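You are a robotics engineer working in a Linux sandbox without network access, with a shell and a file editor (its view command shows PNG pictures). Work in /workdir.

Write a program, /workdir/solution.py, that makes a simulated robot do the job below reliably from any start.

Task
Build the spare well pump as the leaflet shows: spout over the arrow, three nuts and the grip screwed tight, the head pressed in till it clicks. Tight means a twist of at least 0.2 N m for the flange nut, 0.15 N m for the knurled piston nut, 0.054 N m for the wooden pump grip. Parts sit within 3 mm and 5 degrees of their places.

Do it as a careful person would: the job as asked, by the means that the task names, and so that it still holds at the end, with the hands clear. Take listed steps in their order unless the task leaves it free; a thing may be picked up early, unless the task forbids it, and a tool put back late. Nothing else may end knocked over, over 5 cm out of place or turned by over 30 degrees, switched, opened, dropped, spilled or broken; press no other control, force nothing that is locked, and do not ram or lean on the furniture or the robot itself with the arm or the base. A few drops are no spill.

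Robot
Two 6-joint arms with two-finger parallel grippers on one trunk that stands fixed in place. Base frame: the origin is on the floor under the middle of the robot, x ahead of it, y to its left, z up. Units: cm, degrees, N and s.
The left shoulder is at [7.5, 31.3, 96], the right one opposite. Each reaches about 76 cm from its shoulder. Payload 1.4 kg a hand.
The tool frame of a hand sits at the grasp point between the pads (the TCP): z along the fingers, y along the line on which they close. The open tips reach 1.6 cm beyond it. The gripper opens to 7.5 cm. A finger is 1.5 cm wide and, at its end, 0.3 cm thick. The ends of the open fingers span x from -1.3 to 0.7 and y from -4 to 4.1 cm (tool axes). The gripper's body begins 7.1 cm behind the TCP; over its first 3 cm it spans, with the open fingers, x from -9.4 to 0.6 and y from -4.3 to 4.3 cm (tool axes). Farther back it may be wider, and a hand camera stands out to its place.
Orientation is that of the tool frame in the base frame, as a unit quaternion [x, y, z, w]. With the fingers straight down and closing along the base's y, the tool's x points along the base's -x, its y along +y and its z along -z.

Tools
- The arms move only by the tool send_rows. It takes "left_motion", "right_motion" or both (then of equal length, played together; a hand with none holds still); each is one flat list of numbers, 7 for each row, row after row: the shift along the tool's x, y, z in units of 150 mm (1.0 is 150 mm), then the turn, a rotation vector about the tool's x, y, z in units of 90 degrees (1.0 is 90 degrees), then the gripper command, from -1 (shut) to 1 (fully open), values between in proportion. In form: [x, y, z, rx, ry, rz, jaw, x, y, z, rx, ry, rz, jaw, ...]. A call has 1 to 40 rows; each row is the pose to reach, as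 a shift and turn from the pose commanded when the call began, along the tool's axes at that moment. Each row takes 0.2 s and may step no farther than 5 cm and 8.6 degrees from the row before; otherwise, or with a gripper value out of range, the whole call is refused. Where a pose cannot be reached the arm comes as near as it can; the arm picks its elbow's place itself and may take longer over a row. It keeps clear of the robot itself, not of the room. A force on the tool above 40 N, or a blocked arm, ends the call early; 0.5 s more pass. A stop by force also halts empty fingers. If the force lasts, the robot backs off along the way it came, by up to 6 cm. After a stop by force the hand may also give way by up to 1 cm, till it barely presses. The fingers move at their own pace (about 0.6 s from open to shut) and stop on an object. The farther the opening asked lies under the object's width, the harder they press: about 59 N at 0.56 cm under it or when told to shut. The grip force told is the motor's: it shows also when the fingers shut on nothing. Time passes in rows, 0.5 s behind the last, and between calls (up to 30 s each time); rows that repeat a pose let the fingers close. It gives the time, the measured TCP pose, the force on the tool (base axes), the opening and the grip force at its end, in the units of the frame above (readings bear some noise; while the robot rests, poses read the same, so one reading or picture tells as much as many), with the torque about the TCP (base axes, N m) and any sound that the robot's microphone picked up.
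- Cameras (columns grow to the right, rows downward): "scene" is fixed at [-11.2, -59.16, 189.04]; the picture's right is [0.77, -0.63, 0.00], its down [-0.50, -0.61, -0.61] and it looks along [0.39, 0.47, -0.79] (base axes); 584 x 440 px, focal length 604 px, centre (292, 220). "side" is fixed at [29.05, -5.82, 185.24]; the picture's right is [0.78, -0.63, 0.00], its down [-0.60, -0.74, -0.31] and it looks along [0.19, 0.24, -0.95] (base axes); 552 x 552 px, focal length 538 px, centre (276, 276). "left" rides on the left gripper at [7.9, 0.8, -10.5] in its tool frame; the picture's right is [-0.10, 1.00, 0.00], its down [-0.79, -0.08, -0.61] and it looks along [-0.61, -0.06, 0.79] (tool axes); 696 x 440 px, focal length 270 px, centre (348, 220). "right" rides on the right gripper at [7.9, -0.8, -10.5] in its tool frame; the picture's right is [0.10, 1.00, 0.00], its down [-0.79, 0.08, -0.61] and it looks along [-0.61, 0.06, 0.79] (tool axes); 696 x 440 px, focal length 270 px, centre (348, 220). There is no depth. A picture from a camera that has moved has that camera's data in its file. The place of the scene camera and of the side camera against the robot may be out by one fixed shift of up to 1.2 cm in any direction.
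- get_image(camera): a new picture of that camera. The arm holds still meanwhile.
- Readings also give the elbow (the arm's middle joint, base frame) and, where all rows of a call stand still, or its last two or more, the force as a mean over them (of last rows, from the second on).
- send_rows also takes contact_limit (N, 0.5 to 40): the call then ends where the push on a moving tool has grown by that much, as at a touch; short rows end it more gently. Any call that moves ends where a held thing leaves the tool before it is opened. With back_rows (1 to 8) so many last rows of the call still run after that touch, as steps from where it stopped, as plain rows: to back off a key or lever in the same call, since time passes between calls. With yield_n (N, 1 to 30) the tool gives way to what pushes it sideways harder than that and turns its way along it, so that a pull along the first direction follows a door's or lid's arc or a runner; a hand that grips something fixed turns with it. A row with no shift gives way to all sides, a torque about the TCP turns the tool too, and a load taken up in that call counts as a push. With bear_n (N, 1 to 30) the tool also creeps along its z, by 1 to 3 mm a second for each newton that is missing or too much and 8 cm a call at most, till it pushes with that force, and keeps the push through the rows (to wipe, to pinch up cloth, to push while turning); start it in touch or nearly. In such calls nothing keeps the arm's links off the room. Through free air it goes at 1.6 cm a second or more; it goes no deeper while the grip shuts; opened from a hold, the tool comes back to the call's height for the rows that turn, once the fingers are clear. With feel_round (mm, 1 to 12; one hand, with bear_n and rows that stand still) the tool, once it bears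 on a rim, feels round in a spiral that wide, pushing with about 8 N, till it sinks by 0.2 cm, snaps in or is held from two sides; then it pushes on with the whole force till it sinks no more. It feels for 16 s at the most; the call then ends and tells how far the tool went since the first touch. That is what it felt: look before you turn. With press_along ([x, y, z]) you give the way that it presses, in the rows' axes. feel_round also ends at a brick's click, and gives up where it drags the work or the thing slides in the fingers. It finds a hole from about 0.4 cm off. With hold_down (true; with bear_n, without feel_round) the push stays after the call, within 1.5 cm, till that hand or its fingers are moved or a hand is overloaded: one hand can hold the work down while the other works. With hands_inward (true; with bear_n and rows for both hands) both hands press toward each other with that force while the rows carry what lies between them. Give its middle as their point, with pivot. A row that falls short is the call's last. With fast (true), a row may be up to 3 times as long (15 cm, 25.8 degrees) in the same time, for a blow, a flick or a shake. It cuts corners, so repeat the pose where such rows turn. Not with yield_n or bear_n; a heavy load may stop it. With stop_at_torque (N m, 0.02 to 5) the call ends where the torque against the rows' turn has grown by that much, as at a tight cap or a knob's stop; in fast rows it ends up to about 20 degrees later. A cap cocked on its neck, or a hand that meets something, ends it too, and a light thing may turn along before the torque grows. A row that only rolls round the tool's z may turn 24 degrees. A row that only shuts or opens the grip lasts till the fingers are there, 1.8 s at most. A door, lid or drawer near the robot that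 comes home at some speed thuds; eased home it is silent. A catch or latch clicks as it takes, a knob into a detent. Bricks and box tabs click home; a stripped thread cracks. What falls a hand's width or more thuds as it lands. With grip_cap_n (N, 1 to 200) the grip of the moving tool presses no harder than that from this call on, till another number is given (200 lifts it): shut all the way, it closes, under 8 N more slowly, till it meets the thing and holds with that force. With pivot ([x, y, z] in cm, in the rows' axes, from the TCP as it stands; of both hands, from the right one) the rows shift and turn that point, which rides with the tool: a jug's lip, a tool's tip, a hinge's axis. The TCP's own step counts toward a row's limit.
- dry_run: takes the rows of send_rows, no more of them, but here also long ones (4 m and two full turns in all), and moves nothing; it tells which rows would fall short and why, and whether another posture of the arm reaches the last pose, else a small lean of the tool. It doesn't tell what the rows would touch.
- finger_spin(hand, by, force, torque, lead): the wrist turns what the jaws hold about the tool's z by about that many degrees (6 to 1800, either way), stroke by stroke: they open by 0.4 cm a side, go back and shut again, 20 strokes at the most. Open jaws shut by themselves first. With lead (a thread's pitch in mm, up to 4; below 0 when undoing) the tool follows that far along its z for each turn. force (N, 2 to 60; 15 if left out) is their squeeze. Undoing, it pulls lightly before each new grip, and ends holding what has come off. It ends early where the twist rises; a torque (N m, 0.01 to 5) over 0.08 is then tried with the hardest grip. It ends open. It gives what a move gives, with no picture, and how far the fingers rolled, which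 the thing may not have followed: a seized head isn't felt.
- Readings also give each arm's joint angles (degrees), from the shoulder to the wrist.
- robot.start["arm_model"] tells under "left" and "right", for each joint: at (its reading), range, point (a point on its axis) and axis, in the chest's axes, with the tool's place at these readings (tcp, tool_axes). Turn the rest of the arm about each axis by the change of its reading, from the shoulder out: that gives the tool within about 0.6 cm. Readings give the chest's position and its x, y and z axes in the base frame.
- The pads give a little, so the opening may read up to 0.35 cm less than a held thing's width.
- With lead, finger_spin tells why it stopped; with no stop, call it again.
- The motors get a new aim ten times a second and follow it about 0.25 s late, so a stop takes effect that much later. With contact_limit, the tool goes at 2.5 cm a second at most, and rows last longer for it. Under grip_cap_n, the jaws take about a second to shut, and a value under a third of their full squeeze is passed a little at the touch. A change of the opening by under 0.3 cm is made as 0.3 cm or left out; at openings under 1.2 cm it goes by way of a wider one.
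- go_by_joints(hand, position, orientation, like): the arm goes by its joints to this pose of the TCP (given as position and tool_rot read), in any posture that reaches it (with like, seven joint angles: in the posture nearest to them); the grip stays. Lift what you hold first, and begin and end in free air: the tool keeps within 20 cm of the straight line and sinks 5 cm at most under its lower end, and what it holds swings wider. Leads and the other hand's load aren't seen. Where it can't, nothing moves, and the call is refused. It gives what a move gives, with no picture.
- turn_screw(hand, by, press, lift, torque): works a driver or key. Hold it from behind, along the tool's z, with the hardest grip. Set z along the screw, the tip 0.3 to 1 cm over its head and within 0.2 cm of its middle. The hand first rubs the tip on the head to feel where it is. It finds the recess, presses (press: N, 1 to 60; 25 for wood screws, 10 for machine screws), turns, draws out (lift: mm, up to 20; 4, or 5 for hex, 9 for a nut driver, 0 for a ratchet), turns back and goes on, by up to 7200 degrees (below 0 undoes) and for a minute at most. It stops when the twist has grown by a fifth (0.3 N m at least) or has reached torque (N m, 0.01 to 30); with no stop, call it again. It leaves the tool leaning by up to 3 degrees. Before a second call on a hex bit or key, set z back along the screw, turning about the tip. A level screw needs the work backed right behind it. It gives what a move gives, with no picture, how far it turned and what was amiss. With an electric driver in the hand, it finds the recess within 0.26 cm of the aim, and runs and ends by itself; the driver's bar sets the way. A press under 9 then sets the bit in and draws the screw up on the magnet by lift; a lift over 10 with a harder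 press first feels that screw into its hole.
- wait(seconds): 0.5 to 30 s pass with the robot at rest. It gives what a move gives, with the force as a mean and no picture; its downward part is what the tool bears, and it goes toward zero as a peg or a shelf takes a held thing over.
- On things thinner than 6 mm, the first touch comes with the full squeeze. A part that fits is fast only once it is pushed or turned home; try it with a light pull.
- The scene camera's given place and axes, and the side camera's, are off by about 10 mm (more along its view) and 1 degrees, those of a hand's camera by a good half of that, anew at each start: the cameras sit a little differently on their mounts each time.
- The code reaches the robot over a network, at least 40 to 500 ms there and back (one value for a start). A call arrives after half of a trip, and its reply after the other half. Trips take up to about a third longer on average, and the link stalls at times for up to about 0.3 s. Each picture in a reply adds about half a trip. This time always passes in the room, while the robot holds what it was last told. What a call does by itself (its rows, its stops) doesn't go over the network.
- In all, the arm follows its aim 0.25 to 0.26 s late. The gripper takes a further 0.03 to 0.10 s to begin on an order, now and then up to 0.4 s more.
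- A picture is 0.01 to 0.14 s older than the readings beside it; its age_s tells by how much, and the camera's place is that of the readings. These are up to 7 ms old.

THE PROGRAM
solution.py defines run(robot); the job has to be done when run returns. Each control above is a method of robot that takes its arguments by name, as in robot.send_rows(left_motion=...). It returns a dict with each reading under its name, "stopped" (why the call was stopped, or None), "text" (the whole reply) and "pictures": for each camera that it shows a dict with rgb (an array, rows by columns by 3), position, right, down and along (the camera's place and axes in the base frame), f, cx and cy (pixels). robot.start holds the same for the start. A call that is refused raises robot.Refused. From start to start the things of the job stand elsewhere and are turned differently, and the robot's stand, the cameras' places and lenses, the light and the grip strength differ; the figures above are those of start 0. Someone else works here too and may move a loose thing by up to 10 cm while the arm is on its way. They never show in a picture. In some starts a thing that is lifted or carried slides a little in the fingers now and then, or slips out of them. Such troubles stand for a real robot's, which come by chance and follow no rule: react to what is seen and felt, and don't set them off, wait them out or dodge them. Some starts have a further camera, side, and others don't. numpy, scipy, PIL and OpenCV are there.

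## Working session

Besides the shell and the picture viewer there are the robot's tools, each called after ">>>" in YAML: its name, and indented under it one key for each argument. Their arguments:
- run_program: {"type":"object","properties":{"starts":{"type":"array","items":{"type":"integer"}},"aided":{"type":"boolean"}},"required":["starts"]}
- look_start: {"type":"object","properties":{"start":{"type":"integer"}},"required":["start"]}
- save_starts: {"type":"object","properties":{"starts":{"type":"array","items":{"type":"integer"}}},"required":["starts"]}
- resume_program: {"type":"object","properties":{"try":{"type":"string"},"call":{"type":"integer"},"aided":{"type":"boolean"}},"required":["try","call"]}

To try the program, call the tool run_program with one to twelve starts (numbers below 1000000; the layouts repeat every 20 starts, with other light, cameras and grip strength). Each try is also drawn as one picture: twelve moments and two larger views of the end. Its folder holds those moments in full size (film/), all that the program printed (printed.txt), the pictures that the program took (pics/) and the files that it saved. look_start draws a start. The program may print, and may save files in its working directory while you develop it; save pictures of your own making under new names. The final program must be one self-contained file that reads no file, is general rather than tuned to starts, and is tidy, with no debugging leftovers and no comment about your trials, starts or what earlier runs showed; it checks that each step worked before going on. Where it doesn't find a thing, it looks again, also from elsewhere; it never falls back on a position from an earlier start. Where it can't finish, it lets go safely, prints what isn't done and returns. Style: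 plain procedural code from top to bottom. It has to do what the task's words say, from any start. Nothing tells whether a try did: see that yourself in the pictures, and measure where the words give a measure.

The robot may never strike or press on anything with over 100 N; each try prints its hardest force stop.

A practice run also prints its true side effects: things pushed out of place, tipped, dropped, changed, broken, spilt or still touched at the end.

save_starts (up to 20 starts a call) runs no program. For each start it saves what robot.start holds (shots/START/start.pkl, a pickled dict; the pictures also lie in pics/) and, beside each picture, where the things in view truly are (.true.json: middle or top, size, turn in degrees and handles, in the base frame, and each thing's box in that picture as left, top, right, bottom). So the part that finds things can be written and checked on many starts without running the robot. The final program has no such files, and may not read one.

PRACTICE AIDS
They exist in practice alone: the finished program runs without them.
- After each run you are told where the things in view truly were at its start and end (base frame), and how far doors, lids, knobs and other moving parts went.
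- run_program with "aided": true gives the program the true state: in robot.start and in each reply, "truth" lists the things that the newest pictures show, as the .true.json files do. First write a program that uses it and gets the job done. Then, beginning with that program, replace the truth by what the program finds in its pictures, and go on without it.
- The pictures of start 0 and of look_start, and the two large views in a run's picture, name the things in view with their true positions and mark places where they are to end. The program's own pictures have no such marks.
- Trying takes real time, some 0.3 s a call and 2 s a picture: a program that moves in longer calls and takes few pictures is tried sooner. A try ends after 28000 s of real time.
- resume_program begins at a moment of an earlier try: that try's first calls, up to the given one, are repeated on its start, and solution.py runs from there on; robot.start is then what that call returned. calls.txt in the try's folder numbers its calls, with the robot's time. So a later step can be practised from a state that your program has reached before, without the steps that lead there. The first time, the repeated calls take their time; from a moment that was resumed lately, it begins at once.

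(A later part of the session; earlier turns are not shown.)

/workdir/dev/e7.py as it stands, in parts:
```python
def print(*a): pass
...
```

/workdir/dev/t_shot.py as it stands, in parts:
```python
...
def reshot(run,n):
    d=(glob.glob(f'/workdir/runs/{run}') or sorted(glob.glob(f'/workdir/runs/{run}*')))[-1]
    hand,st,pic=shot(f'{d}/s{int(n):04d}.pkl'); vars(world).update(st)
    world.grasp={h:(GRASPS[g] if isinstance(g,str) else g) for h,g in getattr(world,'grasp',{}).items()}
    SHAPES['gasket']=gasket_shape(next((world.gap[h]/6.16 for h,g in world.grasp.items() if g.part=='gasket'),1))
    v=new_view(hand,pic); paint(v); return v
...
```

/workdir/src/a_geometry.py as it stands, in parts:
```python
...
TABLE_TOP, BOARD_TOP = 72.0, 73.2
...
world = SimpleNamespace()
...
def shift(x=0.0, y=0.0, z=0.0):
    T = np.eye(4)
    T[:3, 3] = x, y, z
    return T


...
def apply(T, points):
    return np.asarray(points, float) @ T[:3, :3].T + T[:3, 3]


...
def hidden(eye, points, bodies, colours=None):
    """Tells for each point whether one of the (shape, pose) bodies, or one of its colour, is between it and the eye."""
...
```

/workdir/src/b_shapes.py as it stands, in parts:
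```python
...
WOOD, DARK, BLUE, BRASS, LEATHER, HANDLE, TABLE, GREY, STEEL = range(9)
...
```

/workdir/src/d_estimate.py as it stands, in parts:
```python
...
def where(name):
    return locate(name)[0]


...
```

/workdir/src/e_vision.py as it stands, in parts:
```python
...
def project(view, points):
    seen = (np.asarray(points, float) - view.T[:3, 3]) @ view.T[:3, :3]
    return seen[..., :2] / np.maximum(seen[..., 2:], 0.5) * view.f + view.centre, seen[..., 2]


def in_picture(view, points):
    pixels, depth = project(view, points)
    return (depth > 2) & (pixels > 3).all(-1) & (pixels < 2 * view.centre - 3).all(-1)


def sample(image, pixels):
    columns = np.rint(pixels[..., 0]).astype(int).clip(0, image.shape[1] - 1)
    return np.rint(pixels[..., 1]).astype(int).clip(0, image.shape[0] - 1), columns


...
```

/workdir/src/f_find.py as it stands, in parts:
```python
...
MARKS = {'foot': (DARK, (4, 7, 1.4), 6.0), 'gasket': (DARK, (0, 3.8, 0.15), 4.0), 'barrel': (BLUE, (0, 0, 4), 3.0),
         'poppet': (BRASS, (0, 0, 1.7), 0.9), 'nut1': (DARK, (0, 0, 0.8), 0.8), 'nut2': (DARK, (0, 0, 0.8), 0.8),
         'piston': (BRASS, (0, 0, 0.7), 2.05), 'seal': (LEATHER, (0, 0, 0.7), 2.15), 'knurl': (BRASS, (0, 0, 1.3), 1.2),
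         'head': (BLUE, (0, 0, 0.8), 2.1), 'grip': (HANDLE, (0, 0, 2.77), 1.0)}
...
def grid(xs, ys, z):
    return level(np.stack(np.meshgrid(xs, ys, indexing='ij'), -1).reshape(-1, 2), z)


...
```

View /workdir/v/b.png

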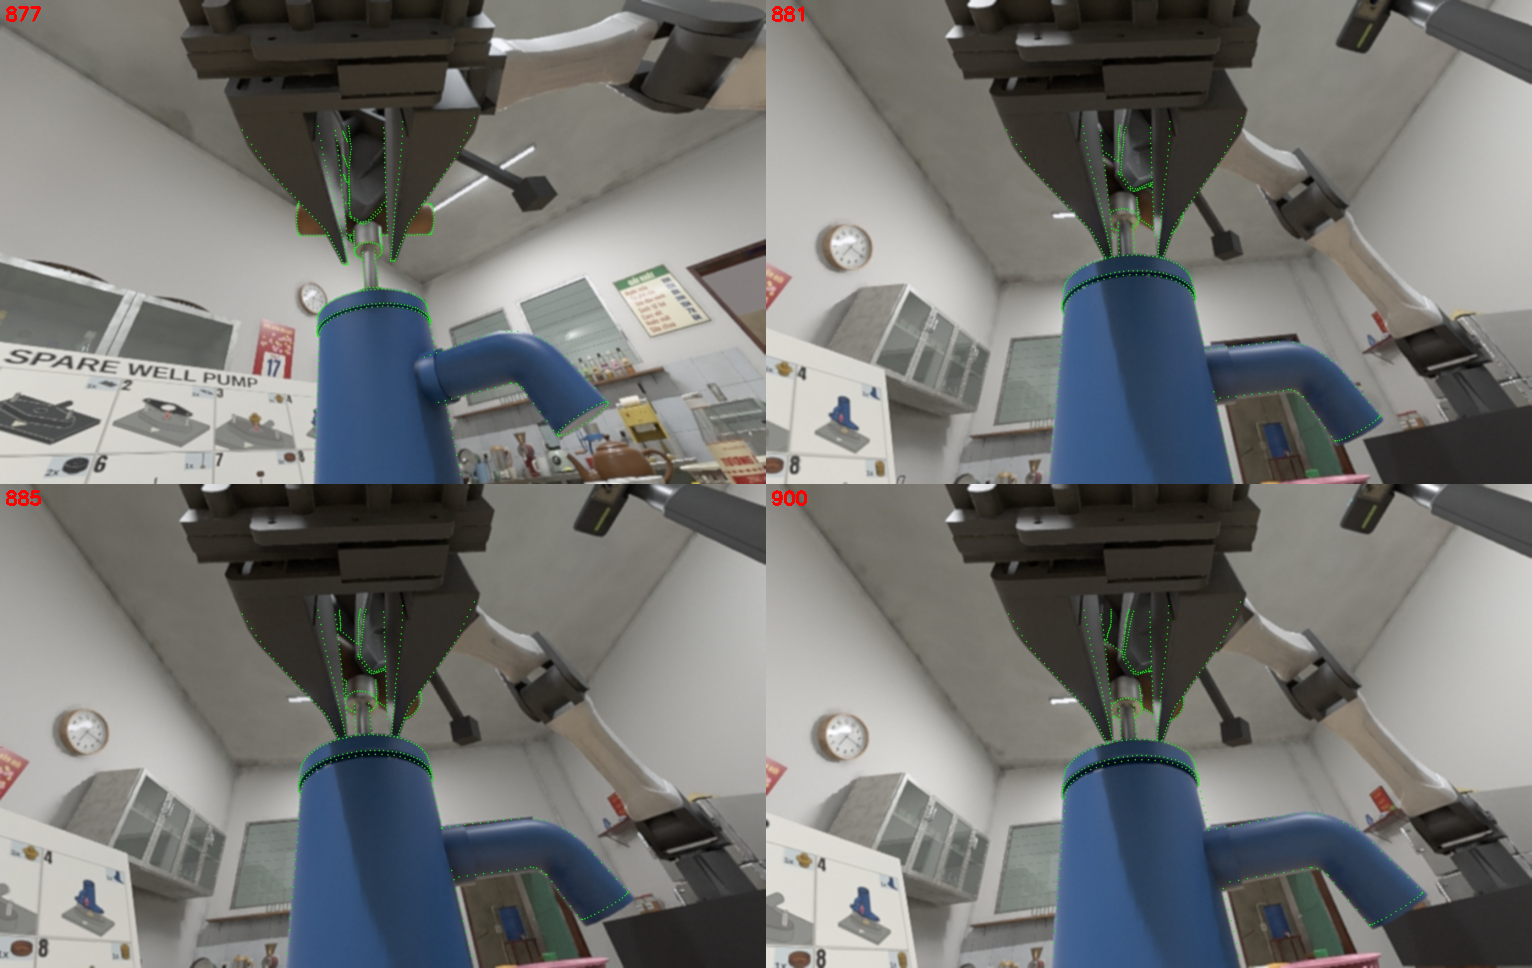

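View /workdir/v/a.png

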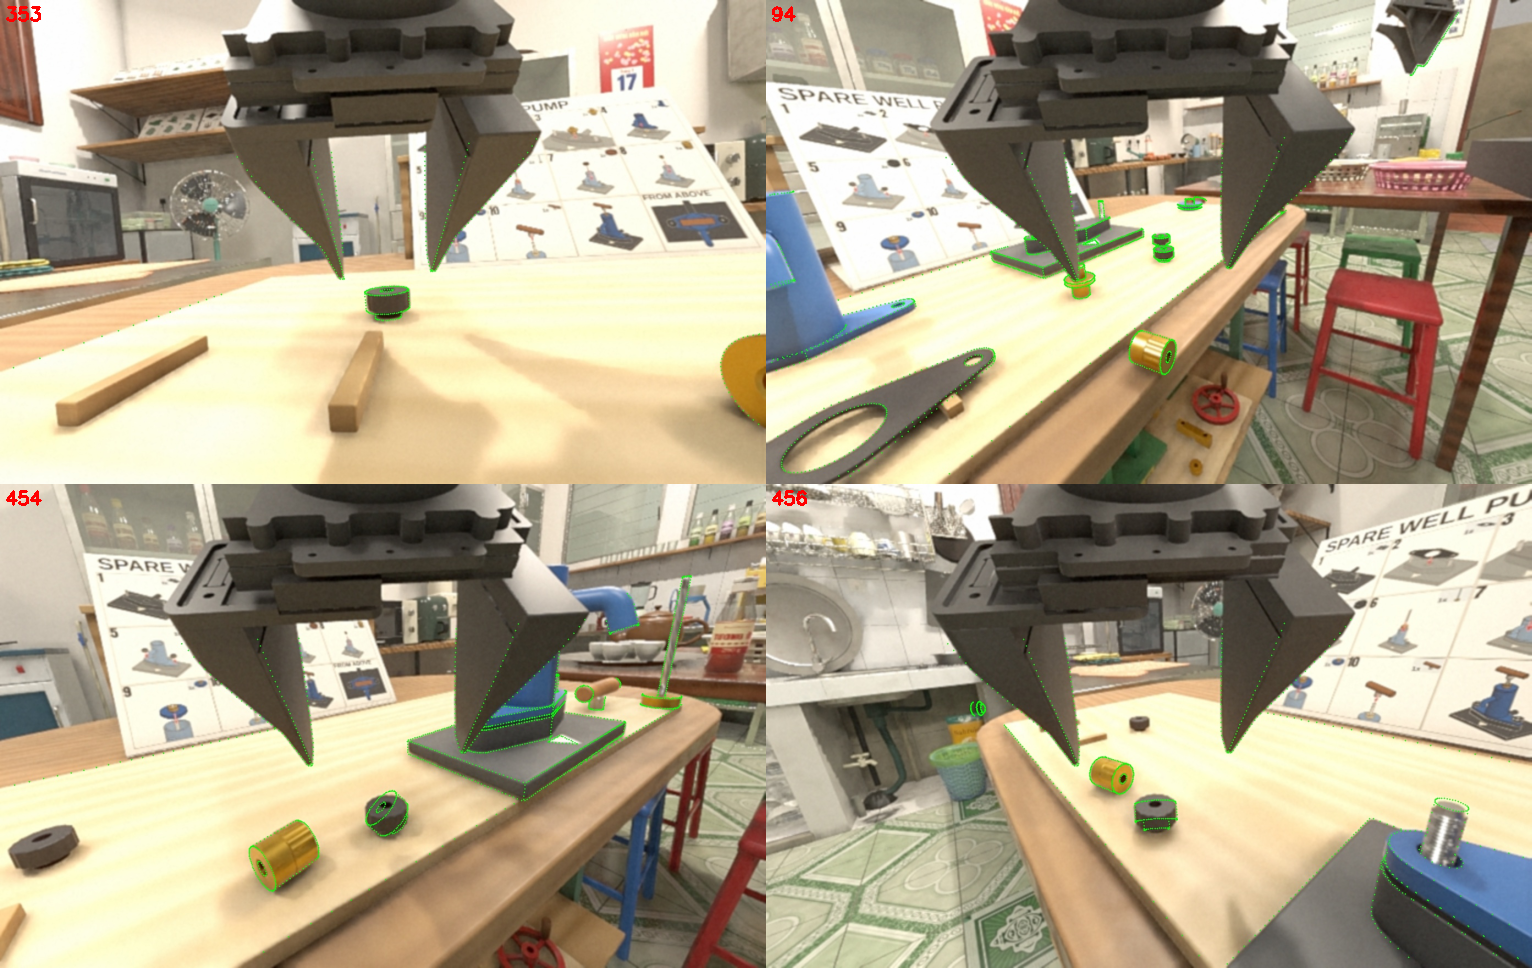

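```bash
cd /workdir; cat src/e_vision.py
```

```text
# ---------------------------------------------------------------- fitting shapes to pictures

NUDGE = (0.2, 0.2, 0.2, 1.5, 1.5, 1.5)


def new_view(hand, picture):
    rgb = cv2.GaussianBlur(np.asarray(picture['rgb'], np.float32) / 255, (0, 0), 0.6)
    return SimpleNamespace(hand=hand, rgb=rgb, tone=np.sqrt(rgb), f=picture['f'], T=where(hand + ' lens'),
                           centre=np.array([picture['cx'], picture['cy']]) - 0.5, colours=None,
                           read=dict(world.read), gap=dict(world.gap), hands=both_hands({}), tool=where(hand))


def project(view, points):
    seen = (np.asarray(points, float) - view.T[:3, 3]) @ view.T[:3, :3]
    return seen[..., :2] / np.maximum(seen[..., 2:], 0.5) * view.f + view.centre, seen[..., 2]


def in_picture(view, points):
    pixels, depth = project(view, points)
    return (depth > 2) & (pixels > 3).all(-1) & (pixels < 2 * view.centre - 3).all(-1)


def sample(image, pixels):
    columns = np.rint(pixels[..., 0]).astype(int).clip(0, image.shape[1] - 1)
    return np.rint(pixels[..., 1]).astype(int).clip(0, image.shape[0] - 1), columns


def trace(view, body, T, index):
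    """Edge points of a shape in the picture, with their outward normals."""
    points = apply(T, body.at[index])
    pixels, depth = project(view, points)
    along = project(view, points + body.along[index] @ T[:3, :3].T)[0] - pixels
    normals = unit(np.c_[-along[:, 1], along[:, 0]])
    outward = project(view, points + 0.01 * (body.face1 + body.face2)[index] @ T[:3, :3].T)[0] - pixels
    normals *= np.where((normals * outward).sum(1) < 0, -1, 1)[:, None]
    slope = np.c_[normals, -(normals * (pixels - view.centre)).sum(1) / view.f] @ view.T[:3, :3].T
    slope *= (view.f / depth)[:, None]
    return SimpleNamespace(points=points, pixels=pixels, depth=depth, normals=normals, length=norm(along),
                           rows=np.c_[slope, np.cross(points, slope)], colour=body.colour[index])


def facing_edges(view, body, T):
    """The edge points that face the camera, and which of them lie on a solid's outline."""
    toward = apply(inverse(T), view.T[:3, 3]) - body.at
    first, second = (toward * body.face1).sum(1) > 0, (toward * body.face2).sum(1) > 0
    index = np.nonzero((first != second) | (first & body.sharp))[0]
    index = index[in_picture(view, apply(T, body.at[index]))]
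    return index, (first != second)[index]


def visible_edges(view, targets, bodies):
    """For each (shape, pose) target, its edge points that nothing hides or crowds, and which of them stand out."""
    found = [facing_edges(view, body, T) for body, T in targets]
    edges = [trace(view, body, T, index) for (body, T), (index, _) in zip(targets, found)]
    points = np.vstack([e.points for e in edges])
    aside = np.vstack([unit(e.rows[:, :3]) * (1.5 * e.depth / view.f)[:, None] for e in edges])
    eye = view.T[:3, 3]
    blocked = hidden(eye, points, bodies)
    for side in (1, -1):
        free = np.nonzero(~blocked)[0]
        blocked[free] = hidden(eye, points[free] + side * aside[free] + 0.8 * unit(eye - points[free]), bodies)
    beyond = eye + 4 * (points + 1.4 * aside - eye)
    merged = hidden(eye, beyond, bodies, np.concatenate([e.colour for e in edges]))
    cuts = np.cumsum([len(index) for index, _ in found])[:-1]
    return [(index[~b], (outline & ~m)[~b])
            for (index, outline), b, m in zip(found, np.split(blocked, cuts), np.split(merged, cuts))]


def find_edges(view, edge, outline, spread):
    """How far outward the likeliest edge lies from each point, in pixels, and how clear it is."""
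    reach = int(2.2 * spread + 5)
    steps = np.arange(-reach, reach + 1.0)
    line = edge.pixels[:, None] + steps[:, None] * edge.normals[:, None]
    aside = 1.2 * edge.normals[:, None, ::-1] * (-1, 1)
    tones = sum(cv2.remap(view.tone, (line + k * aside).astype(np.float32), None, cv2.INTER_LINEAR,
                          borderMode=cv2.BORDER_REPLICATE) for k in (-1, 0, 1)) / 3
    rise = norm(tones[:, 2:] - tones[:, :-2])
    before, here, after = rise[:, 1:-3], rise[:, 2:-2], rise[:, 3:-1]
    clear = (here / 0.08).clip(0, 1) ** 2 * ((here >= after) & (here > before))
    if view.colours is not None:
        rows, columns = sample(view.tone, line)
        own = view.colours[rows, columns, edge.colour[:, None]]
        beyond = np.where(edge.colour[:, None] == WOOD, view.colours[rows, columns, TABLE], 1 - own)
        fits = np.maximum(own[:, :-6], own[:, 1:-5]) * np.maximum(beyond[:, 6:], beyond[:, 5:-1])
        fits[edge.colour == GREY] = 0.7
        floor = 0.3 if spread < 2.5 else 0.03
        clear = clear * np.where((outline & (edge.colour != STEEL))[:, None], floor + (1 - floor) * fits, floor)
    best = (np.sqrt(here * clear) * np.exp(-0.5 * (steps[3:-3] / (1.5 * spread)) ** 2)).argmax(1)
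    i = np.arange(len(best))
    a, b, c = before[i, best], here[i, best], after[i, best]
    return steps[3:-3][best] + (0.5 * (a - c) / np.minimum(a - 2 * b + c, -1e-6)).clip(-0.5, 0.5), clear[i, best]


def scene_bodies(known, change=np.zeros(UNKNOWNS)):
    bodies = [(SHAPES[name], locate(name, change, known)[0]) for name in world.frames if name in SHAPES]
    return bodies + both_hands(known, change)


def both_hands(known, change=np.zeros(UNKNOWNS)):
    return [body for hand in HANDS for body in hand_bodies(locate(hand, change, known)[0], world.gap[hand])]


def fit(view, names):
    """Fits the named things and the camera's own fingers to a picture, without changing the filter yet."""
    targets = [(name, SHAPES[name], np.eye(4)) for name in names]
    targets += [(view.hand, FINGERS[side], shift(y=side * world.gap[view.hand] / 2)) for side in (1, -1)]
    change, spreads, traces = np.zeros(UNKNOWNS), {}, {}
    for attempt in range(30):
        known = {}
        view.T, lens_rows = locate(view.hand + ' lens', change, known)
        placed = [(body, locate(name, change, known)[0] @ offset) for name, body, offset in targets]
        if attempt % 3 == 0:
            visible = visible_edges(view, placed, scene_bodies(known, change))
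        information, pull = np.zeros((UNKNOWNS, UNKNOWNS)), np.zeros(UNKNOWNS)
        for i, ((name, _, _), (body, T), (index, outline)) in enumerate(zip(targets, placed, visible)):
            if name in HANDS:
                index = index[outline & (body.at[index, 2] > -4.6)]
                outline = np.ones(len(index), bool)
            if len(index) < 8:
                continue
            edge, J = trace(view, body, T, index), known[name][1] - lens_rows
            if i not in spreads:
                spreads[i] = min(40, 1.5 * np.sqrt(np.mean((edge.rows @ J @ world.doubt @ J.T * edge.rows).sum(1))) + 1.5)
            misses, clear = find_edges(view, edge, outline, spreads[i])
            share = np.minimum(edge.length / 6, 1)
            weights = clear * share * min(1, 40 / share.sum()) / (1 + (misses / (0.8 * spreads[i])) ** 2) ** 2
            weights /= 0.3 ** 2 + (0.015 * view.f / edge.depth) ** 2 + (0.15 * (spreads[i] - 1)) ** 2
            sums = np.c_[edge.rows, outline].T @ (np.c_[edge.rows, outline, misses] * weights[:, None])
            # An outline may show a little too wide or too narrow, which must not be taken for nearness.
            sums -= np.outer(sums[:, 6], sums[6]) / (sums[6, 6] + (0.3 + 0.02 * view.f / edge.depth.mean()) ** -2)
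            information += J.T @ sums[:6, :6] @ J
            pull += J.T @ sums[:6, 7]
            traces[name] = edge, outline, misses, clear
        change = np.linalg.solve(np.eye(UNKNOWNS) + world.doubt @ information, world.doubt @ (pull + information @ change))
        if attempt >= 4 and attempt % 3 == 1 and max(spreads.values(), default=1) <= 1:
            break
        spreads = {i: max(1, 0.72 * spread) for i, spread in spreads.items()}
    return change, information, {name: judge(view, *traces[name]) for name in traces}


def judge(view, edge, outline, misses, clear):
    """How many pixels of a thing's edges should show, the share of them that is met, and of the right colour.

    The edges of the shiny rod often fade against what is behind it; where nothing else shows, the verdict is vague.
    """
    met = (np.abs(misses) < 1 + 0.04 * view.f / edge.depth) & (clear > 0.1)
    own = np.ones(len(met))
    if view.colours is not None:
        own = view.colours[sample(view.tone, edge.pixels - 2 * edge.normals) + (edge.colour,)]
    faint = ~met & (~outline & (own > 0.3) | (edge.colour == GREY))
    lengths, painted = edge.length * (1 - 0.85 * faint), outline & (edge.colour != STEEL) & (edge.colour != GREY)
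    tint = np.average(own[painted], weights=edge.length[painted]) if painted.any() else 1.0
    return SimpleNamespace(size=lengths.sum(), met=np.average(met, weights=lengths), tint=tint,
                           vague=lengths[edge.colour == GREY].sum() > max(lengths.sum() - 25, 0))


def poor(verdict):
    return verdict.size > 20 and verdict.met + min(verdict.tint, 0.45) < 0.95


def agreement(report):
    """The share of the things' edges that is met."""
    verdicts = [verdict for name, verdict in report.items() if name not in HANDS and not verdict.vague]
    return (20 + sum(v.met * min(v.size, 300) for v in verdicts)) / (20 + sum(min(v.size, 300) for v in verdicts))


def find_in_fingers(view, grasp, verdict):
    """Tries other ways in which a held part may have slid or swung between the pads, and keeps a clearly better one."""
    frame, doubt, down = world.frames[grasp.part], world.doubt.copy(), -where(view.hand)[2, :3] * (1, 0, 1)
    start, best = frame.T, (1.15 * verdict.size * (verdict.met - 0.3), frame.T, doubt)
    slacken(view.hand, 2)
    for slide, swing in product((0, 0.5, 1.1, -0.4), (0, -14, 14, -28, 28)):
        frame.T = shift(*slide * down) @ turn(Y, swing, grasp.pads) @ start
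        change, _, report = fit(view, [grasp.part])
        verdict = report.get(grasp.part)
        if verdict and verdict.met > 0.8 and verdict.size * (verdict.met - 0.3) > best[0]:
            best = verdict.size * (verdict.met - 0.3), frame.T @ pose(change[SLOTS[grasp.part]]), world.doubt
    frame.T, world.doubt = best[1:]


def rod_lines(view, change):
    """Straight lines beside the fitted rod, as offsets at two points on it, and how well two edges flank each."""
    known = {}
    T, eye = locate('piston', change, known)[0], view.T[:3, 3]
    points = apply(T, np.outer(np.arange(4.5, ROD_TOP - 0.3, 0.1), Z))
    across = unit(np.cross(T[:3, 2], points[0] - eye))
    bodies = [(body, P) for body, P in scene_bodies(known, change) if body is not SHAPES['piston']]
    for side in (-0.7, 0, 0.7):
        points = points[in_picture(view, points + side * across)]
        points = points[~hidden(eye, points + side * across, bodies)]
    if len(points) < 20 or norm(points - eye).mean() > 32:
        return None
    pixel = 0.39 / round(0.39 * view.f / project(view, points)[1].mean())
    steps, half = np.arange(-int(1.7 / pixel), int(1.7 / pixel) + 1), round(0.39 / pixel)
    pixels = project(view, points[:, None] + pixel * steps[:, None] * across)[0].astype(np.float32)
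    tones = cv2.blur(cv2.remap(view.tone, pixels, None, cv2.INTER_LINEAR, borderMode=cv2.BORDER_REPLICATE), (1, 5))
    rise = norm(tones[:, 2:] - tones[:, :-2])
    rise = (rise - 0.5 * np.minimum(np.roll(rise, 2, 1), np.roll(rise, -2, 1))).clip(0.005, 0.16)
    rise = np.maximum(rise, np.roll(rise, 1, 1))
    pairs = np.sqrt(rise * np.roll(rise, 1 - 2 * half, 1))
    most, share = int(1.2 / pixel), norm(points - points[0]) / norm(points[-1] - points[0])
    lines = np.array([(a, b) for a, b in product(range(-most, most + 1), repeat=2)
                      if abs(a - b) * pixel < 0.02 + 0.09 * norm(points[-1] - points[0])])
    columns = np.rint(lines[:, :1] + share * (lines[:, 1:] - lines[:, :1])).astype(int) + steps[-1] - half
    return points[[0, -1]], across, lines * pixel, pairs[np.arange(len(points)), columns].mean(1)


def find_rod(view, change):
    """Moves the piston to where both edges of its rod show, if the fit has caught a gleam or one edge alone."""
    free = 'piston' in world.frames and world.frames['piston'].parent not in HANDS and not on_seat('head')
    found = free and rod_lines(view, change)
    if not found:
        return False
    ends, across, lines, scores = found
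    scores *= 1 - 0.35 * np.abs(lines).mean(1)
    best = scores.argmax()
    if scores[best] < 1.08 * scores[np.abs(lines).max(1) < 0.16].max() + 0.003:
        return False
    rows = np.array([across @ point_rows('piston', end, view.hand + ' lens') for end in ends])
    loosen('piston', (0.3, 0.3, 0, 1.5, 1.5, 0))
    learn(rows, lines[best] + rows @ change, (0.05, 0.05))
    return True


def nudged(view, names, suspects):
    """Those of the suspects that fit the picture well once they are allowed to have moved a little."""
    doubt = world.doubt.copy()
    for name in suspects:
        loosen(name, NUDGE)
    report = fit(view, names)[2] if suspects else {}
    world.doubt = doubt
    return [name for name in suspects if name in report and report[name].met > 0.8 and not poor(report[name])]


def digest(view):
    """Corrects the filter by a picture, leaving out what isn't where it should be; tells how each thing fits."""
    names = [name for name in world.frames if name in SHAPES and name not in world.covered]
    change, information, report = fit(view, names)
    grasp = world.grasp.get(view.hand)
    if grasp and grasp.part in report and report[grasp.part].met < 0.8 and not report[grasp.part].vague:
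        find_in_fingers(view, grasp, report[grasp.part])
        change, information, report = fit(view, names)
    if find_rod(view, change):
        change, information, report = fit(view, names)
    if agreement(report) < 0.8:
        doubt = world.doubt.copy()
        play = np.arange(6, 12) + SLOTS[view.hand].start
        world.doubt[play, play] += (3 * PLAY) ** 2
        things_may_slide(4)
        wider = fit(view, names)
        if agreement(wider[2]) > agreement(report) + 0.08:
            change, information, report = wider
        else:
            world.doubt = doubt
    misfits = {name: report[name] for name in names if name in report and poor(report[name])}
    if misfits:
        for name in nudged(view, names, [name for name in misfits if name in PARTS]):
            loosen(name, NUDGE)
            del misfits[name]
        change, information, report = fit(view, [name for name in names if name not in misfits])
    commit(change, information)
    view.T, view.hands = where(view.hand + ' lens'), both_hands({})
    return {**report, **misfits}


def digest_again(views, method=None):
    """Goes through earlier pictures once more, for things that have been found in them since."""
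    now, reports = (dict(world.read), world.gap), []
    for view in views:
        for hand in HANDS:
            note_pose(hand, view.read[hand])
        world.gap = view.gap
        reports.append((method or digest)(view))
    for hand in HANDS:
        note_pose(hand, now[0][hand])
    world.gap = now[1]
    return reports
```

```bash
cd /workdir; cat src/f_find.py; sed -n 1,131p src/d_estimate.py
```

```text
# ---------------------------------------------------------------- finding things by their colours

# Against the board's colour, in logarithms: mean and spread of red/green, blue/green and green; correlation; weight.
PALETTE = ((WOOD, 0.00, 0.00, -0.05, 0.029, 0.038, 0.30, -0.26, 4.0),
           (TABLE, 0.12, -0.06, -0.49, 0.038, 0.054, 0.30, -0.48, 3.0),
           (DARK, 0.01, 0.08, -1.30, 0.070, 0.096, 0.45, -0.63, 0.4),
           (DARK, -0.12, 0.23, -1.00, 0.037, 0.039, 0.48, -0.29, 0.85),
           (BLUE, -0.24, 0.46, -0.92, 0.106, 0.114, 0.45, -0.85, 0.12),
           (BLUE, -0.54, 0.68, -0.85, 0.160, 0.090, 0.45, -0.85, 0.84),
           (BRASS, 0.22, -0.88, -0.79, 0.084, 0.431, 0.40, -0.77, 0.49),
           (BRASS, 0.13, -0.70, -0.49, 0.049, 0.182, 0.40, -0.57, 0.35),
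           (BRASS, -0.02, -0.27, 0.09, 0.071, 0.277, 0.30, -0.69, 0.12),
           (LEATHER, 0.31, -0.17, -1.12, 0.101, 0.109, 0.42, -0.61, 1.0),
           (HANDLE, 0.26, -0.23, -0.73, 0.060, 0.111, 0.35, -0.71, 1.0),
           (STEEL, -0.09, 0.18, 0.10, 0.040, 0.050, 0.20, -0.40, 1.0))
# For each part: its main colour, a point deep inside that colour, and the radius of its base.
MARKS = {'foot': (DARK, (4, 7, 1.4), 6.0), 'gasket': (DARK, (0, 3.8, 0.15), 4.0), 'barrel': (BLUE, (0, 0, 4), 3.0),
         'poppet': (BRASS, (0, 0, 1.7), 0.9), 'nut1': (DARK, (0, 0, 0.8), 0.8), 'nut2': (DARK, (0, 0, 0.8), 0.8),
         'piston': (BRASS, (0, 0, 0.7), 2.05), 'seal': (LEATHER, (0, 0, 0.7), 2.15), 'knurl': (BRASS, (0, 0, 1.3), 1.2),
         'head': (BLUE, (0, 0, 0.8), 2.1), 'grip': (HANDLE, (0, 0, 2.77), 1.0)}
# The tilts at which a part may come to rest when it has fallen.
TOPPLED = {'gasket': (0,), 'poppet': (68, 125), 'nut1': (45, 90, 180), 'nut2': (45, 90, 180), 'piston': (96,),
           'seal': (90,), 'knurl': (90,), 'head': (90, 148, 180), 'grip': (86,)}


def grid(xs, ys, z):
    return level(np.stack(np.meshgrid(xs, ys, indexing='ij'), -1).reshape(-1, 2), z)


def paint(view):
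    """Gives each pixel its chances of being of each colour, with the board's wood as the reference.

    Where the light is so bright that red is at its limit, the true red may be any higher.
    """
    if 'board' in world.frames:
        points, rank = apply(where('board'), grid(np.arange(-14, 15), np.arange(-40, 41), 0)), 65
    else:
        points, rank = grid(np.arange(32, 70), np.arange(-30, 45), BOARD_TOP), 75
    points = points[in_picture(view, points)]
    points = points[~hidden(view.T[:3, 3], points, view.hands + obstacles())]
    logs, glaring = np.log(view.rgb + 0.02), view.rgb[..., 0] > 0.96
    logs = np.stack([logs[..., 0] - logs[..., 1], logs[..., 2] - logs[..., 1], logs[..., 1]], -1)
    if len(points) > 40:
        pixels = sample(logs, project(view, points)[0])
        tones = logs[pixels]
        light = np.percentile(tones[:, 2], rank)
        order = np.argsort(np.abs(tones[:, 2] - light) + 0.4 * glaring[pixels])
        wood = np.float32([*np.median(tones[order[:len(tones) // 20 + 20], :2], 0), light])
        if view.hand not in world.wood or norm((wood - world.wood[view.hand])[:2]) < 0.08:
            world.wood[view.hand] = wood
    logs -= world.wood.get(view.hand, np.float32((0.15, -0.3, -0.3)))
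    view.colours = np.zeros(logs.shape[:2] + (9,), np.float32)
    view.colours[..., STEEL] = 0.02
    for colour, *mean, red, blue, green, link, weight in PALETTE:
        r, b, g = np.moveaxis((logs - np.float32(mean)) / np.float32((red, blue, green)), -1, 0)
        r = np.where(glaring, np.maximum(r, 0), r)
        away = ((r * r - 2 * link * r * b + b * b) / (1 - link ** 2) + g * g).clip(max=60)
        view.colours[..., colour] += np.exp(-0.5 * away) * (weight / (15.75 * red * blue * green * (1 - link ** 2) ** 0.5))
    view.colours /= view.colours.sum(-1, keepdims=True)
    view.colours[..., GREY] = view.colours[..., DARK] + view.colours[..., STEEL]


def uncovered(view, bodies):
    """A picture that is 0 where the bodies are and 1 elsewhere."""
    free = np.ones(view.rgb.shape[:2], np.uint8)
    for body, T in bodies:
        for solid in body.solids:
            pixels, depth = project(view, apply(T, solid.corners))
            if depth.max() > 2 and solid.colour not in (WOOD, STEEL):
                cv2.fillConvexPoly(free, cv2.convexHull(np.rint(pixels).astype(np.int32)), 0)
    free = cv2.erode(free, np.ones((3, 3)))
    free[[0, -1]] = free[:, [0, -1]] = 0
    return free.astype(np.float32)


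def find_board(views):
    xs, ys = np.arange(15.0, 95), np.arange(-70.0, 85)
    plan, best = np.zeros((len(xs), len(ys)), np.float32), (300 * len(views), None)
    for view in views:
        pixels = sample(view.rgb, project(view, grid(xs, ys, BOARD_TOP))[0])
        plan += ((2 * view.colours[..., WOOD] - 1) * uncovered(view, view.hands))[pixels].reshape(plan.shape)
    for angle in range(-24, 25, 4):
        cells = apply(turn(Z, -angle), grid(np.arange(-25, 26), np.arange(-46, 47), 0))
        pattern = ((np.abs(cells[:, 0]) < 16) & (np.abs(cells[:, 1]) < 42)).reshape(51, 93).astype(np.float32)
        _, score, _, (j, i) = cv2.minMaxLoc(cv2.matchTemplate(plan, pattern, cv2.TM_CCORR))
        if score > best[0]:
            best = (score, shift(xs[i + 25], ys[j + 46], BOARD_TOP) @ turn(Z, angle))
    if best[1] is None:
        raise Trouble('the board is not to be seen')
    set_frame('board', None, best[1], (3, 3, 0.01, 0.02, 0.02, 3))


def inside_board(points):
    """How far points lie inside the board's edge, seen from above."""
    local = apply(inverse(where('board')), points)
    return np.minimum(16 - np.abs(local[..., 0]), 42 - np.abs(local[..., 1]))


def ground(points):
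    return np.where(inside_board(points) > 0, BOARD_TOP, TABLE_TOP) if 'board' in world.frames else BOARD_TOP


def grounded(name, T):
    """A pose of a part, raised so far that its lowest point is at the height 0."""
    return shift(z=-min(apply(T, solid.corners)[:, 2].min() for solid in SHAPES[name].solids)) @ T


def rests(name, step):
    """The ways a part may lie on a level top at the height 0, with headings at every step."""
    tilts = [np.eye(4)]
    if name in world.frames or name in ('piston', 'knurl'):
        tilts += [turn(Y, tilt) for tilt in TOPPLED.get(name, ())] + [turn(X, 28)] * (name == 'grip')
    tilts = [grounded(name, T) for T in tilts]
    if name == 'gasket':
        tilts[0] = shift(z=0.8)
    ways = [turn(Z, heading) @ T for T in tilts for heading in range(0, 360, 6 if name == 'piston' else step)
            if heading == 0 or abs(T[2, 2]) < 0.99 or name in ('foot', 'gasket', 'barrel', 'grip')]
    if name == 'seal':
        ways += [turn(Z, bearing(where('board')[:3, 0]) + heading) @ shift(z=1) @ turn(Y, 28) for heading in range(0, 360, 90)]
    return ways


def stable(name, way, spots):
    """Tells at which spots a part can rest in this way: the seal leans outward over the board's edge, and only there."""
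    inside = inside_board(spots)
    if name != 'seal' or abs(way[2, 2]) < 0.5:
        return np.ones(len(spots), bool)
    if abs(way[2, 2]) > 0.99:
        return (inside > 0) | (inside < -1.9)
    return (inside < 0) & (inside > -2.4) & (inside_board(spots + way[:3, 2]) < inside - 0.3)


def match(body, T, moves, masked_views, slack):
    """For each move of a shape, how well its colours begin at its outline, give or take some slack."""
    total, count = np.zeros(len(moves)), np.full(len(moves), 4.0)
    for view, mask in masked_views:
        index, outline = facing_edges(view, body, T)
        index = index[outline & (body.colour[index] != STEEL)]
        edge, eye = trace(view, body, T, index[::len(index) // 70 + 1]), view.T[:3, 3]
        outward = unit(edge.rows[:, :3]) * (slack + 1.6 * edge.depth / view.f)[:, None]
        outer = ~hidden(eye, eye + 2 * (edge.points + outward - eye), [(body, T)])
        inside, outside = (sample(mask, project(view, (edge.points + side * outward)[outer] + moves[:, None])[0])
                           for side in (-1, 1))
        seen, colours = mask[inside] * mask[outside], (edge.colour[outer],)
        total += ((view.colours[inside + colours] - view.colours[outside + colours]) * seen).sum(1)
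        count += seen.sum(1)
    return total / count


def find_lens(hand, views):
    """Finds roughly how a camera sits on its mount, from where its own fingers show."""
    axes = LENS[hand][:3, :3]
    moves = np.vstack([grid(*[np.arange(-1.8, 1.8, 0.12)] * 2, depth) for depth in np.arange(-2.4, 2.5, 0.4)])
    scores = -0.01 * ((moves / (0.5, 0.5, 0.8)) ** 2).sum(1)
    for view in views:
        for side, finger in FINGERS.items():
            scores += match(finger, view.tool @ shift(y=side * view.gap[hand] / 2), moves @ (view.tool[:3, :3] @ axes).T,
                            [(view, uncovered(view, []))], 0.03)
    rows = (where(hand)[:3, :3] @ axes).T @ point_rows(hand, where(hand)[:3, 3], hand + ' lens')
    learn(rows, moves[scores.argmax()], (0.07, 0.07, 0.3))


def on_wood(spot, radius, masked_views):
    """The share of a ring round a spot that shows the board or the table."""
    ring = spot + circle(radius, 0)
    ring[:, 2] = ground(ring)
    wooden, count = 0.5, 1.0
    for view, mask in masked_views:
        pixels = sample(mask, project(view, ring)[0])
        wooden += view.colours[pixels][:, [WOOD, TABLE]].sum(1) @ mask[pixels]
        count += mask[pixels].sum()
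    return wooden / count


def detour(name, T):
    """What it counts against a find that it is far from where the part was last seen, or far off the board."""
    if name not in world.seen:
        return 0.0
    return 0.004 * norm((T - world.seen[name])[:2, 3]) - 0.005 * min(inside_board(T[:3, 3]), 0)


def scan(name, views, masks, near=None):
    """Likely poses of a part on the board or the table, or near a point, as (score, pose), by the match of its outline."""
    colour, core, base = MARKS[name]
    spacing = 0.8 if base >= 3 else 0.35
    spots = apply(where('board'), grid(np.arange(-22, 24, spacing), np.arange(-60, 60, spacing), 0))
    spots = spots[inside_board(spots) > (-2 if base >= 3 else -20)]
    spots = spots[distance(spots, [(LEAFLET, where('board') @ shift(x=1))]) > 0]
    if near is not None:
        spots = spots[norm((spots - near)[:, :2]) < 5 + base]
    found, heights = [], {}
    for way in rests(name, 15 if name in LARGE_PARTS else 24):
        heights.setdefault(round(apply(way, core)[2], 1), []).append(shift(*-apply(way, core)) @ way)
    for height, ways in heights.items():
        spots[:, 2] = ground(spots) + height
        body = DISC if name == 'piston' and ways[0][2, 2] > 0.5 else SHAPES[name]
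        pixels = [sample(view.rgb, project(view, spots)[0]) for view in views]
        seen = np.array([mask[p] for mask, p in zip(masks, pixels)])
        votes = sum(view.colours[p + (colour,)] * s for view, p, s in zip(views, pixels, seen)) / (seen.sum(0) + 0.3)
        left = np.nonzero(votes > 0.4)[0]
        for _ in range(20):
            if not len(left):
                break
            near = norm(spots[left] - spots[left[votes[left].argmax()]]) < 3 + base
            group, left = left[near], left[~near]
            middle = spots[group].mean(0)
            order = np.argsort([norm(view.T[:3, 3] - middle) / (s[group].mean() + 0.01) for view, s in zip(views, seen)])
            best = [(views[i], masks[i]) for i in order[:3]]
            if len(group) * spacing ** 2 < 0.15 * base ** 2 or base < 3 and on_wood(middle, base + 1.5, best) < 0.3:
                continue
            for way in ways:
                scores = match(body, shift(*middle) @ way, spots[group] - middle, best, 0.5 * spacing - 0.1)
                scores -= ~stable(name, way, spots[group])
                found.append((scores.max(), shift(*spots[group[scores.argmax()]]) @ way, body, best))
    found.sort(key=lambda entry: detour(name, entry[1]) - entry[0])
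    moves, finer, tilts = spacing * grid(np.linspace(-1, 1, 7), np.linspace(-1, 1, 7), 0), [], Counter()
    for _, T, body, best in found:
        tilts[round(T[2, 2], 1)] += 1
        if tilts[round(T[2, 2], 1)] > (10 if name in world.frames else 8):
            continue
        for angle in np.arange(-6, 7, 1.5) if norm(apply(T, body.at - core)[:, :2] - T[:2, 3]).max() > 4 else (0,):
            turned = turn(Z, angle, apply(T, core)) @ T
            scores = match(body, turned, moves, best, 0.08) - ~stable(name, T, apply(T, core) + moves)
            finer.append((scores.max(), shift(*moves[scores.argmax()]) @ turned))
    return finer


def lay(name, T):
    """Enters a part that was found lying at about this pose."""
    tilt = 0.2 if T[2, 2] > 0.99 else 5 if name == 'seal' else 3
    set_frame(name, None, T, np.zeros(6))
    loosen(name, (0.4, 0.4, 0.3 if name == 'gasket' else 0.03 + 0.03 * tilt, tilt, tilt, 6), shift(*apply(T, MARKS[name][1])))


def masks_for(names, views):
    away = names + [rider for name in names for rider in carried(name)]
    parts = [(SHAPES[name], where(name)) for name in world.frames if name in SHAPES and name not in away]
    return [uncovered(view, parts + view.hands) for view in views]


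def search(names, views):
    """Finds those of the named parts that the views show, the likeliest one first, and tells which they are.

    A place where a part has just failed to fit counts for less.
    """
    masks = masks_for(names, views)
    entries = [(score - detour(name, T) - 0.15 * (name in world.frames and norm((T - where(name))[:3, 3]) < 1), name, T)
               for name in names for score, T in scan(name, views, masks) if score > 0.35]
    found = {}
    for _, name, T in sorted(entries, key=lambda entry: -entry[0]):
        if name not in found and distance(apply(T, [MARKS[name][1]]), found.values())[0] > 0.5:
            lay(name, T)
            found[name] = SHAPES[name], T
    return list(found)

# ---------------------------------------------------------------- the filter

FRAMES = ('left lens', 'right lens', 'board') + PARTS
# An arm's unknowns: joint offsets, play that changes as it moves, bending per N m, and the shift of its base.
ARM_GUESS = np.r_[np.zeros(12), 0, 0.04, 0.08, 0.25, 0.3, 0, np.zeros(3)]
PLAY = np.array([0.04, 0.04, 0.06, 0.12, 0.12, 0.2])
ARM_DOUBT = np.r_[0.5, 0.5, 0.5, 3, 3, 3, PLAY, 0.001, 0.03, 0.04, 0.15, 0.15, 0.15, 1, 1, 1]
SLOTS = {hand: slice(21 * i, 21 * i + 21) for i, hand in enumerate(HANDS)}
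SLOTS.update({name: slice(42 + 6 * i, 48 + 6 * i) for i, name in enumerate(FRAMES)})
UNKNOWNS = 42 + 6 * len(FRAMES)


def start_filter(start):
    world.doubt = np.diag(np.r_[ARM_DOUBT, ARM_DOUBT, np.ones(UNKNOWNS - 42)] ** 2)
    world.errors = {hand: ARM_GUESS.copy() for hand in HANDS}
    world.frames, world.read, world.gap, world.wood, world.covered = {}, {}, {}, {}, set()
    for hand in HANDS:
        world.read[hand], world.gap[hand] = read_pose(start, hand), start[hand + '_finger_gap']
        set_frame(hand + ' lens', hand, LENS[hand], (0.45, 0.45, 0.9, 0.5, 0.5, 0.5))


def read_pose(reply, hand):
    T = shift(*reply[hand + '_position'])
    T[:3, :3] = Rotation.from_quat(reply[hand + '_tool_rot']).as_matrix()
    return T


def note_pose(hand, read):
    """Takes in a hand's new reading; the farther it went, the less is known of the play in its joints."""
    moved = step_of(inverse(world.read[hand]) @ read)
    keep = np.exp(-(norm(moved[:3]) + norm(moved[3:]) / 3) / 25)
    play = np.arange(6, 12) + SLOTS[hand].start
    world.errors[hand][6:12] *= keep
    world.doubt[play] *= keep
    world.doubt[:, play] *= keep
    world.doubt[play, play] += (1 - keep ** 2) * PLAY ** 2
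    world.read[hand] = read


def true_tool(hand, read, errors):
    q = joints(hand, read)[0]
    ideal, _, torque = chain(hand, q)
    T, axes, _ = chain(hand, q + errors[:6] + errors[6:12] + errors[12:18] * torque)
    return shift(*errors[18:]) @ T @ inverse(ideal) @ read, np.c_[axes, axes, axes * torque, np.eye(6, 3)]


def reading_for(hand, T):
    """The pose that the arm has to read so that its tool truly is at T."""
    errors = world.errors[hand]
    T = shift(*-errors[18:]) @ T
    q = joints(hand, T)[0]
    ideal, _, torque = chain(hand, q)
    return chain(hand, q - errors[:6] - errors[6:12] - errors[12:18] * torque)[0] @ inverse(ideal) @ T


def locate(name, change=np.zeros(UNKNOWNS), known=None):
    """A frame's pose after a change of the unknowns, and its twist per unit of each unknown."""
    known = {} if known is None else known
    if name not in known:
        if name is None:
            T, J = np.eye(4), np.zeros((6, UNKNOWNS))
        elif name in HANDS:
            J = np.zeros((6, UNKNOWNS))
            T, J[:, SLOTS[name]] = true_tool(name, world.read[name], world.errors[name] + change[SLOTS[name]])
        else:
            T, J = locate(world.frames[name].parent, change, known)
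            T, J = T @ world.frames[name].T @ pose(change[SLOTS[name]]), J.copy()
            J[:, SLOTS[name]] = twists(T)
        known[name] = T, J
    return known[name]


def where(name):
    return locate(name)[0]


def set_frame(name, parent, T, doubt):
    world.frames[name] = SimpleNamespace(parent=parent, T=T)
    world.doubt[SLOTS[name]] = 0
    world.doubt[:, SLOTS[name]] = 0
    loosen(name, doubt)


def loosen(name, doubt, axes=None, company=()):
    """Allows that a thing has moved a little along and about its own axes, or the given ones, alone or in company."""
    spread, ways = np.zeros((UNKNOWNS, 6)), twists(where(name) if axes is None else axes) * doubt
    for mover in (name, *company):
        spread[SLOTS[mover]] = np.linalg.solve(twists(where(mover)), ways)
    world.doubt += spread @ spread.T


def things_may_slide(amount):
    """Allows that the foot has slid on the board, and the board with its load on the table."""
    if 'foot' in world.frames:
        doubt = np.array((0.1, 0.1, 0, 0, 0, 0.7)) * amount
        loosen('foot', doubt)
        loosen('board', doubt * (1, 1, 0, 0, 0, 0.2), None,
               [name for name in PARTS if name in world.frames and world.frames[name].parent is None])


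def attach(name, parent):
    """Lets a thing ride with another parent from now on."""
    (T, J), (P, K) = locate(name), locate(parent)
    F = np.eye(UNKNOWNS)
    F[SLOTS[name]] = np.linalg.solve(twists(T), J - K)
    world.doubt = F @ world.doubt @ F.T
    world.frames[name] = SimpleNamespace(parent=parent, T=inverse(P) @ T)


def commit(change, information):
    world.doubt = np.linalg.solve(np.eye(UNKNOWNS) + world.doubt @ information, world.doubt)
    world.doubt = (world.doubt + world.doubt.T) / 2
    for hand in HANDS:
        world.errors[hand] += change[SLOTS[hand]]
    for name, frame in world.frames.items():
        frame.T = frame.T @ pose(change[SLOTS[name]])


def learn(rows, misses, doubts):
    """Takes in measurements other than pictures: rows of a Jacobian, each with its miss and its doubt."""
    rows = np.array(rows) / np.array(doubts)[:, None]
    information = rows.T @ rows
    pull = rows.T @ (np.array(misses) / doubts)
    commit(np.linalg.solve(np.eye(UNKNOWNS) + world.doubt @ information, world.doubt @ pull), information)


def point_rows(name, point, other):
    """How a point that rides with one frame moves against another frame, per unit of each unknown."""
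    return np.c_[np.eye(3), np.cross(point, np.eye(3)).T * -1] @ (locate(name)[1] - locate(other)[1])
```

```bash
cd /workdir; cat > dev/t_k.py <<'E'
exec(open('/workdir/dev/t_shot.py').read().split("if __name__")[0])
run='064_start215'
def lg(p): l=np.log(p+0.02); return np.r_[l[0]-l[1],l[2]-l[1],l[1]]
ims=[]
for n in (4,6,8,13,17,22,24,31,94,353,358,360,454):
    try: v=reshot(run,n)
    except Exception as e: print(n,e); continue
    pts=apply(shift(62,17,BOARD_TOP), grid(np.arange(-14, 15), np.arange(-40, 41), 0)); pts=pts[in_picture(v,pts)]; pts=pts[~hidden(v.T[:3,3],pts,v.hands)]
    px=sample(v.rgb,project(v,pts)[0]); c=v.rgb[px]
    print(n,v.hand,'wood',world.wood[v.hand].round(2),'board med',np.median(c,0).round(2),lg(np.median(c,0)).round(2),'p20',np.percentile(c,20,0).round(2),lg(np.percentile(c,20,0)).round(2),'glare',(c[:,0]>0.96).mean().round(2),(c[:,1]>0.96).mean().round(2),'Pwood',v.colours[px][:,WOOD].mean().round(2))
    for name in ('nut1','nut2','foot'):
        if name in world.frames and n not in (454,):
            p=apply(where(name),MARKS[name][1])
            if in_picture(v,p[None])[0]:
                q=sample(v.rgb,project(v,p)[0]); print('     ',name,v.rgb[q].round(2),(lg(v.rgb[q])-world.wood[v.hand]).round(2),v.colours[q].round(2))
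    pal=np.array([(200,230,250),(30,30,30),(255,80,0),(0,220,255),(20,40,140),(0,100,220),(100,150,200),(0,0,0),(200,200,200)],np.uint8)
    cc=v.colours.copy(); cc[...,GREY]=0
    if n in (4,8,22,353): ims.append(np.hstack([(v.rgb[::-1,::-1,::-1]*255).astype(np.uint8),pal[cc.argmax(-1)][::-1,::-1]]))
cv2.imwrite('/workdir/v/a.png',cv2.resize(np.vstack(ims),None,fx=0.8,fy=0.8,interpolation=cv2.INTER_AREA))
E
cd dev; python t_k.py
```

```text
4 left wood [ 0.21 -0.31  0.02] board med [0.99 0.99 0.79] [ 0.   -0.22  0.01] p20 [0.59 0.56 0.49] [ 0.04 -0.14 -0.54] glare 0.64 0.58 Pwood 0.27
6 left wood [ 0.15 -0.29 -0.03] board med [0.99 0.91 0.69] [ 0.08 -0.27 -0.07] p20 [0.52 0.5  0.44] [ 0.04 -0.11 -0.65] glare 0.61 0.27 Pwood 0.63
8 left wood [ 0.16 -0.29 -0.03] board med [0.99 0.93 0.71] [ 0.06 -0.27 -0.05] p20 [0.56 0.51 0.44] [ 0.08 -0.14 -0.63] glare 0.66 0.34 Pwood 0.65
13 right wood [ 0.2  -0.31  0.02] board med [1.   0.99 0.79] [ 0.   -0.23  0.01] p20 [0.58 0.55 0.51] [ 0.06 -0.07 -0.57] glare 0.69 0.6 Pwood 0.28
17 right wood [ 0.17 -0.29  0.01] board med [1.   0.97 0.74] [ 0.03 -0.26 -0.01] p20 [0.57 0.54 0.5 ] [ 0.06 -0.08 -0.58] glare 0.66 0.52 Pwood 0.57
22 left wood [ 0.15 -0.28  0.01] board med [0.99 0.98 0.75] [ 0.02 -0.26 -0.  ] p20 [0.53 0.5  0.45] [ 0.05 -0.12 -0.65] glare 0.63 0.54 Pwood 0.52
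24 left wood [ 0.15 -0.28 -0.08] board med [0.99 0.88 0.67] [ 0.11 -0.27 -0.1 ] p20 [0.51 0.48 0.42] [ 0.05 -0.14 -0.69] glare 0.59 0.04 Pwood 0.64
31 right wood [ 0.13 -0.28 -0.01] board med [0.99 0.91 0.7 ] [ 0.08 -0.26 -0.07] p20 [0.54 0.51 0.45] [ 0.06 -0.12 -0.64] glare 0.54 0.38 Pwood 0.54
94 left wood [ 0.15 -0.29 -0.01] board med [1.   0.99 0.81] [ 0.   -0.2   0.01] p20 [0.51 0.49 0.47] [ 0.05 -0.05 -0.68] glare 0.66 0.62 Pwood 0.25
      nut1 [0.33 0.27 0.23] [ 0.03  0.15 -1.23] [0.   0.95 0.01 0.02 0.02 0.   0.   0.95 0.  ]
      nut2 [0.29 0.23 0.18] [ 0.07  0.06 -1.37] [0.   0.87 0.   0.01 0.07 0.   0.05 0.87 0.  ]
      foot [0.64 0.6  0.55] [-0.09  0.21 -0.47] [0.   0.91 0.   0.   0.   0.   0.   0.99 0.08]
353 left wood [ 0.   -0.12  0.02] board med [1.   1.   0.82] [ 0.   -0.19  0.02] p20 [0.99 0.98 0.75] [ 0.02 -0.26 -0.  ] glare 0.89 0.82 Pwood 0.48
      nut1 [0.23 0.18 0.14] [ 0.24 -0.13 -1.64] [0.   0.01 0.   0.   0.88 0.11 0.   0.01 0.  ]
358 left wood [ 0.   -0.12  0.02] board med [1.   0.98 0.74] [ 0.01 -0.28  0.  ] p20 [0.48 0.45 0.5 ] [ 0.06  0.1  -0.76] glare 0.68 0.59 Pwood 0.13
      nut1 [0.38 0.33 0.3 ] [ 0.12  0.03 -1.07] [0.   0.14 0.   0.01 0.14 0.07 0.63 0.14 0.  ]
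      nut2 [0.4  0.36 0.33] [ 0.1   0.05 -0.99] [0.   0.19 0.   0.02 0.08 0.04 0.66 0.2  0.  ]
      foot [0.56 0.52 0.48] [ 0.06  0.03 -0.63] [0.05 0.04 0.   0.01 0.01 0.   0.89 0.04 0.  ]
360 left wood [ 0.   -0.12  0.02] board med [1.   0.96 0.73] [ 0.03 -0.27 -0.02] p20 [0.45 0.45 0.52] [ 0.01  0.14 -0.75] glare 0.69 0.51 Pwood 0.1
      nut1 [0.44 0.4  0.36] [ 0.08  0.02 -0.88] [0.   0.09 0.   0.01 0.02 0.01 0.88 0.09 0.  ]
      nut2 [0.38 0.35 0.32] [ 0.08  0.03 -1.02] [0.   0.19 0.   0.01 0.04 0.01 0.74 0.19 0.  ]
      foot [0.56 0.52 0.48] [ 0.06  0.03 -0.63] [0.07 0.04 0.   0.   0.01 0.   0.88 0.04 0.  ]
454 left wood [ 0.15 -0.27  0.  ] board med [0.99 0.94 0.71] [ 0.05 -0.27 -0.04] p20 [0.42 0.38 0.39] [ 0.09  0.02 -0.92] glare 0.61 0.4 Pwood 0.64
```

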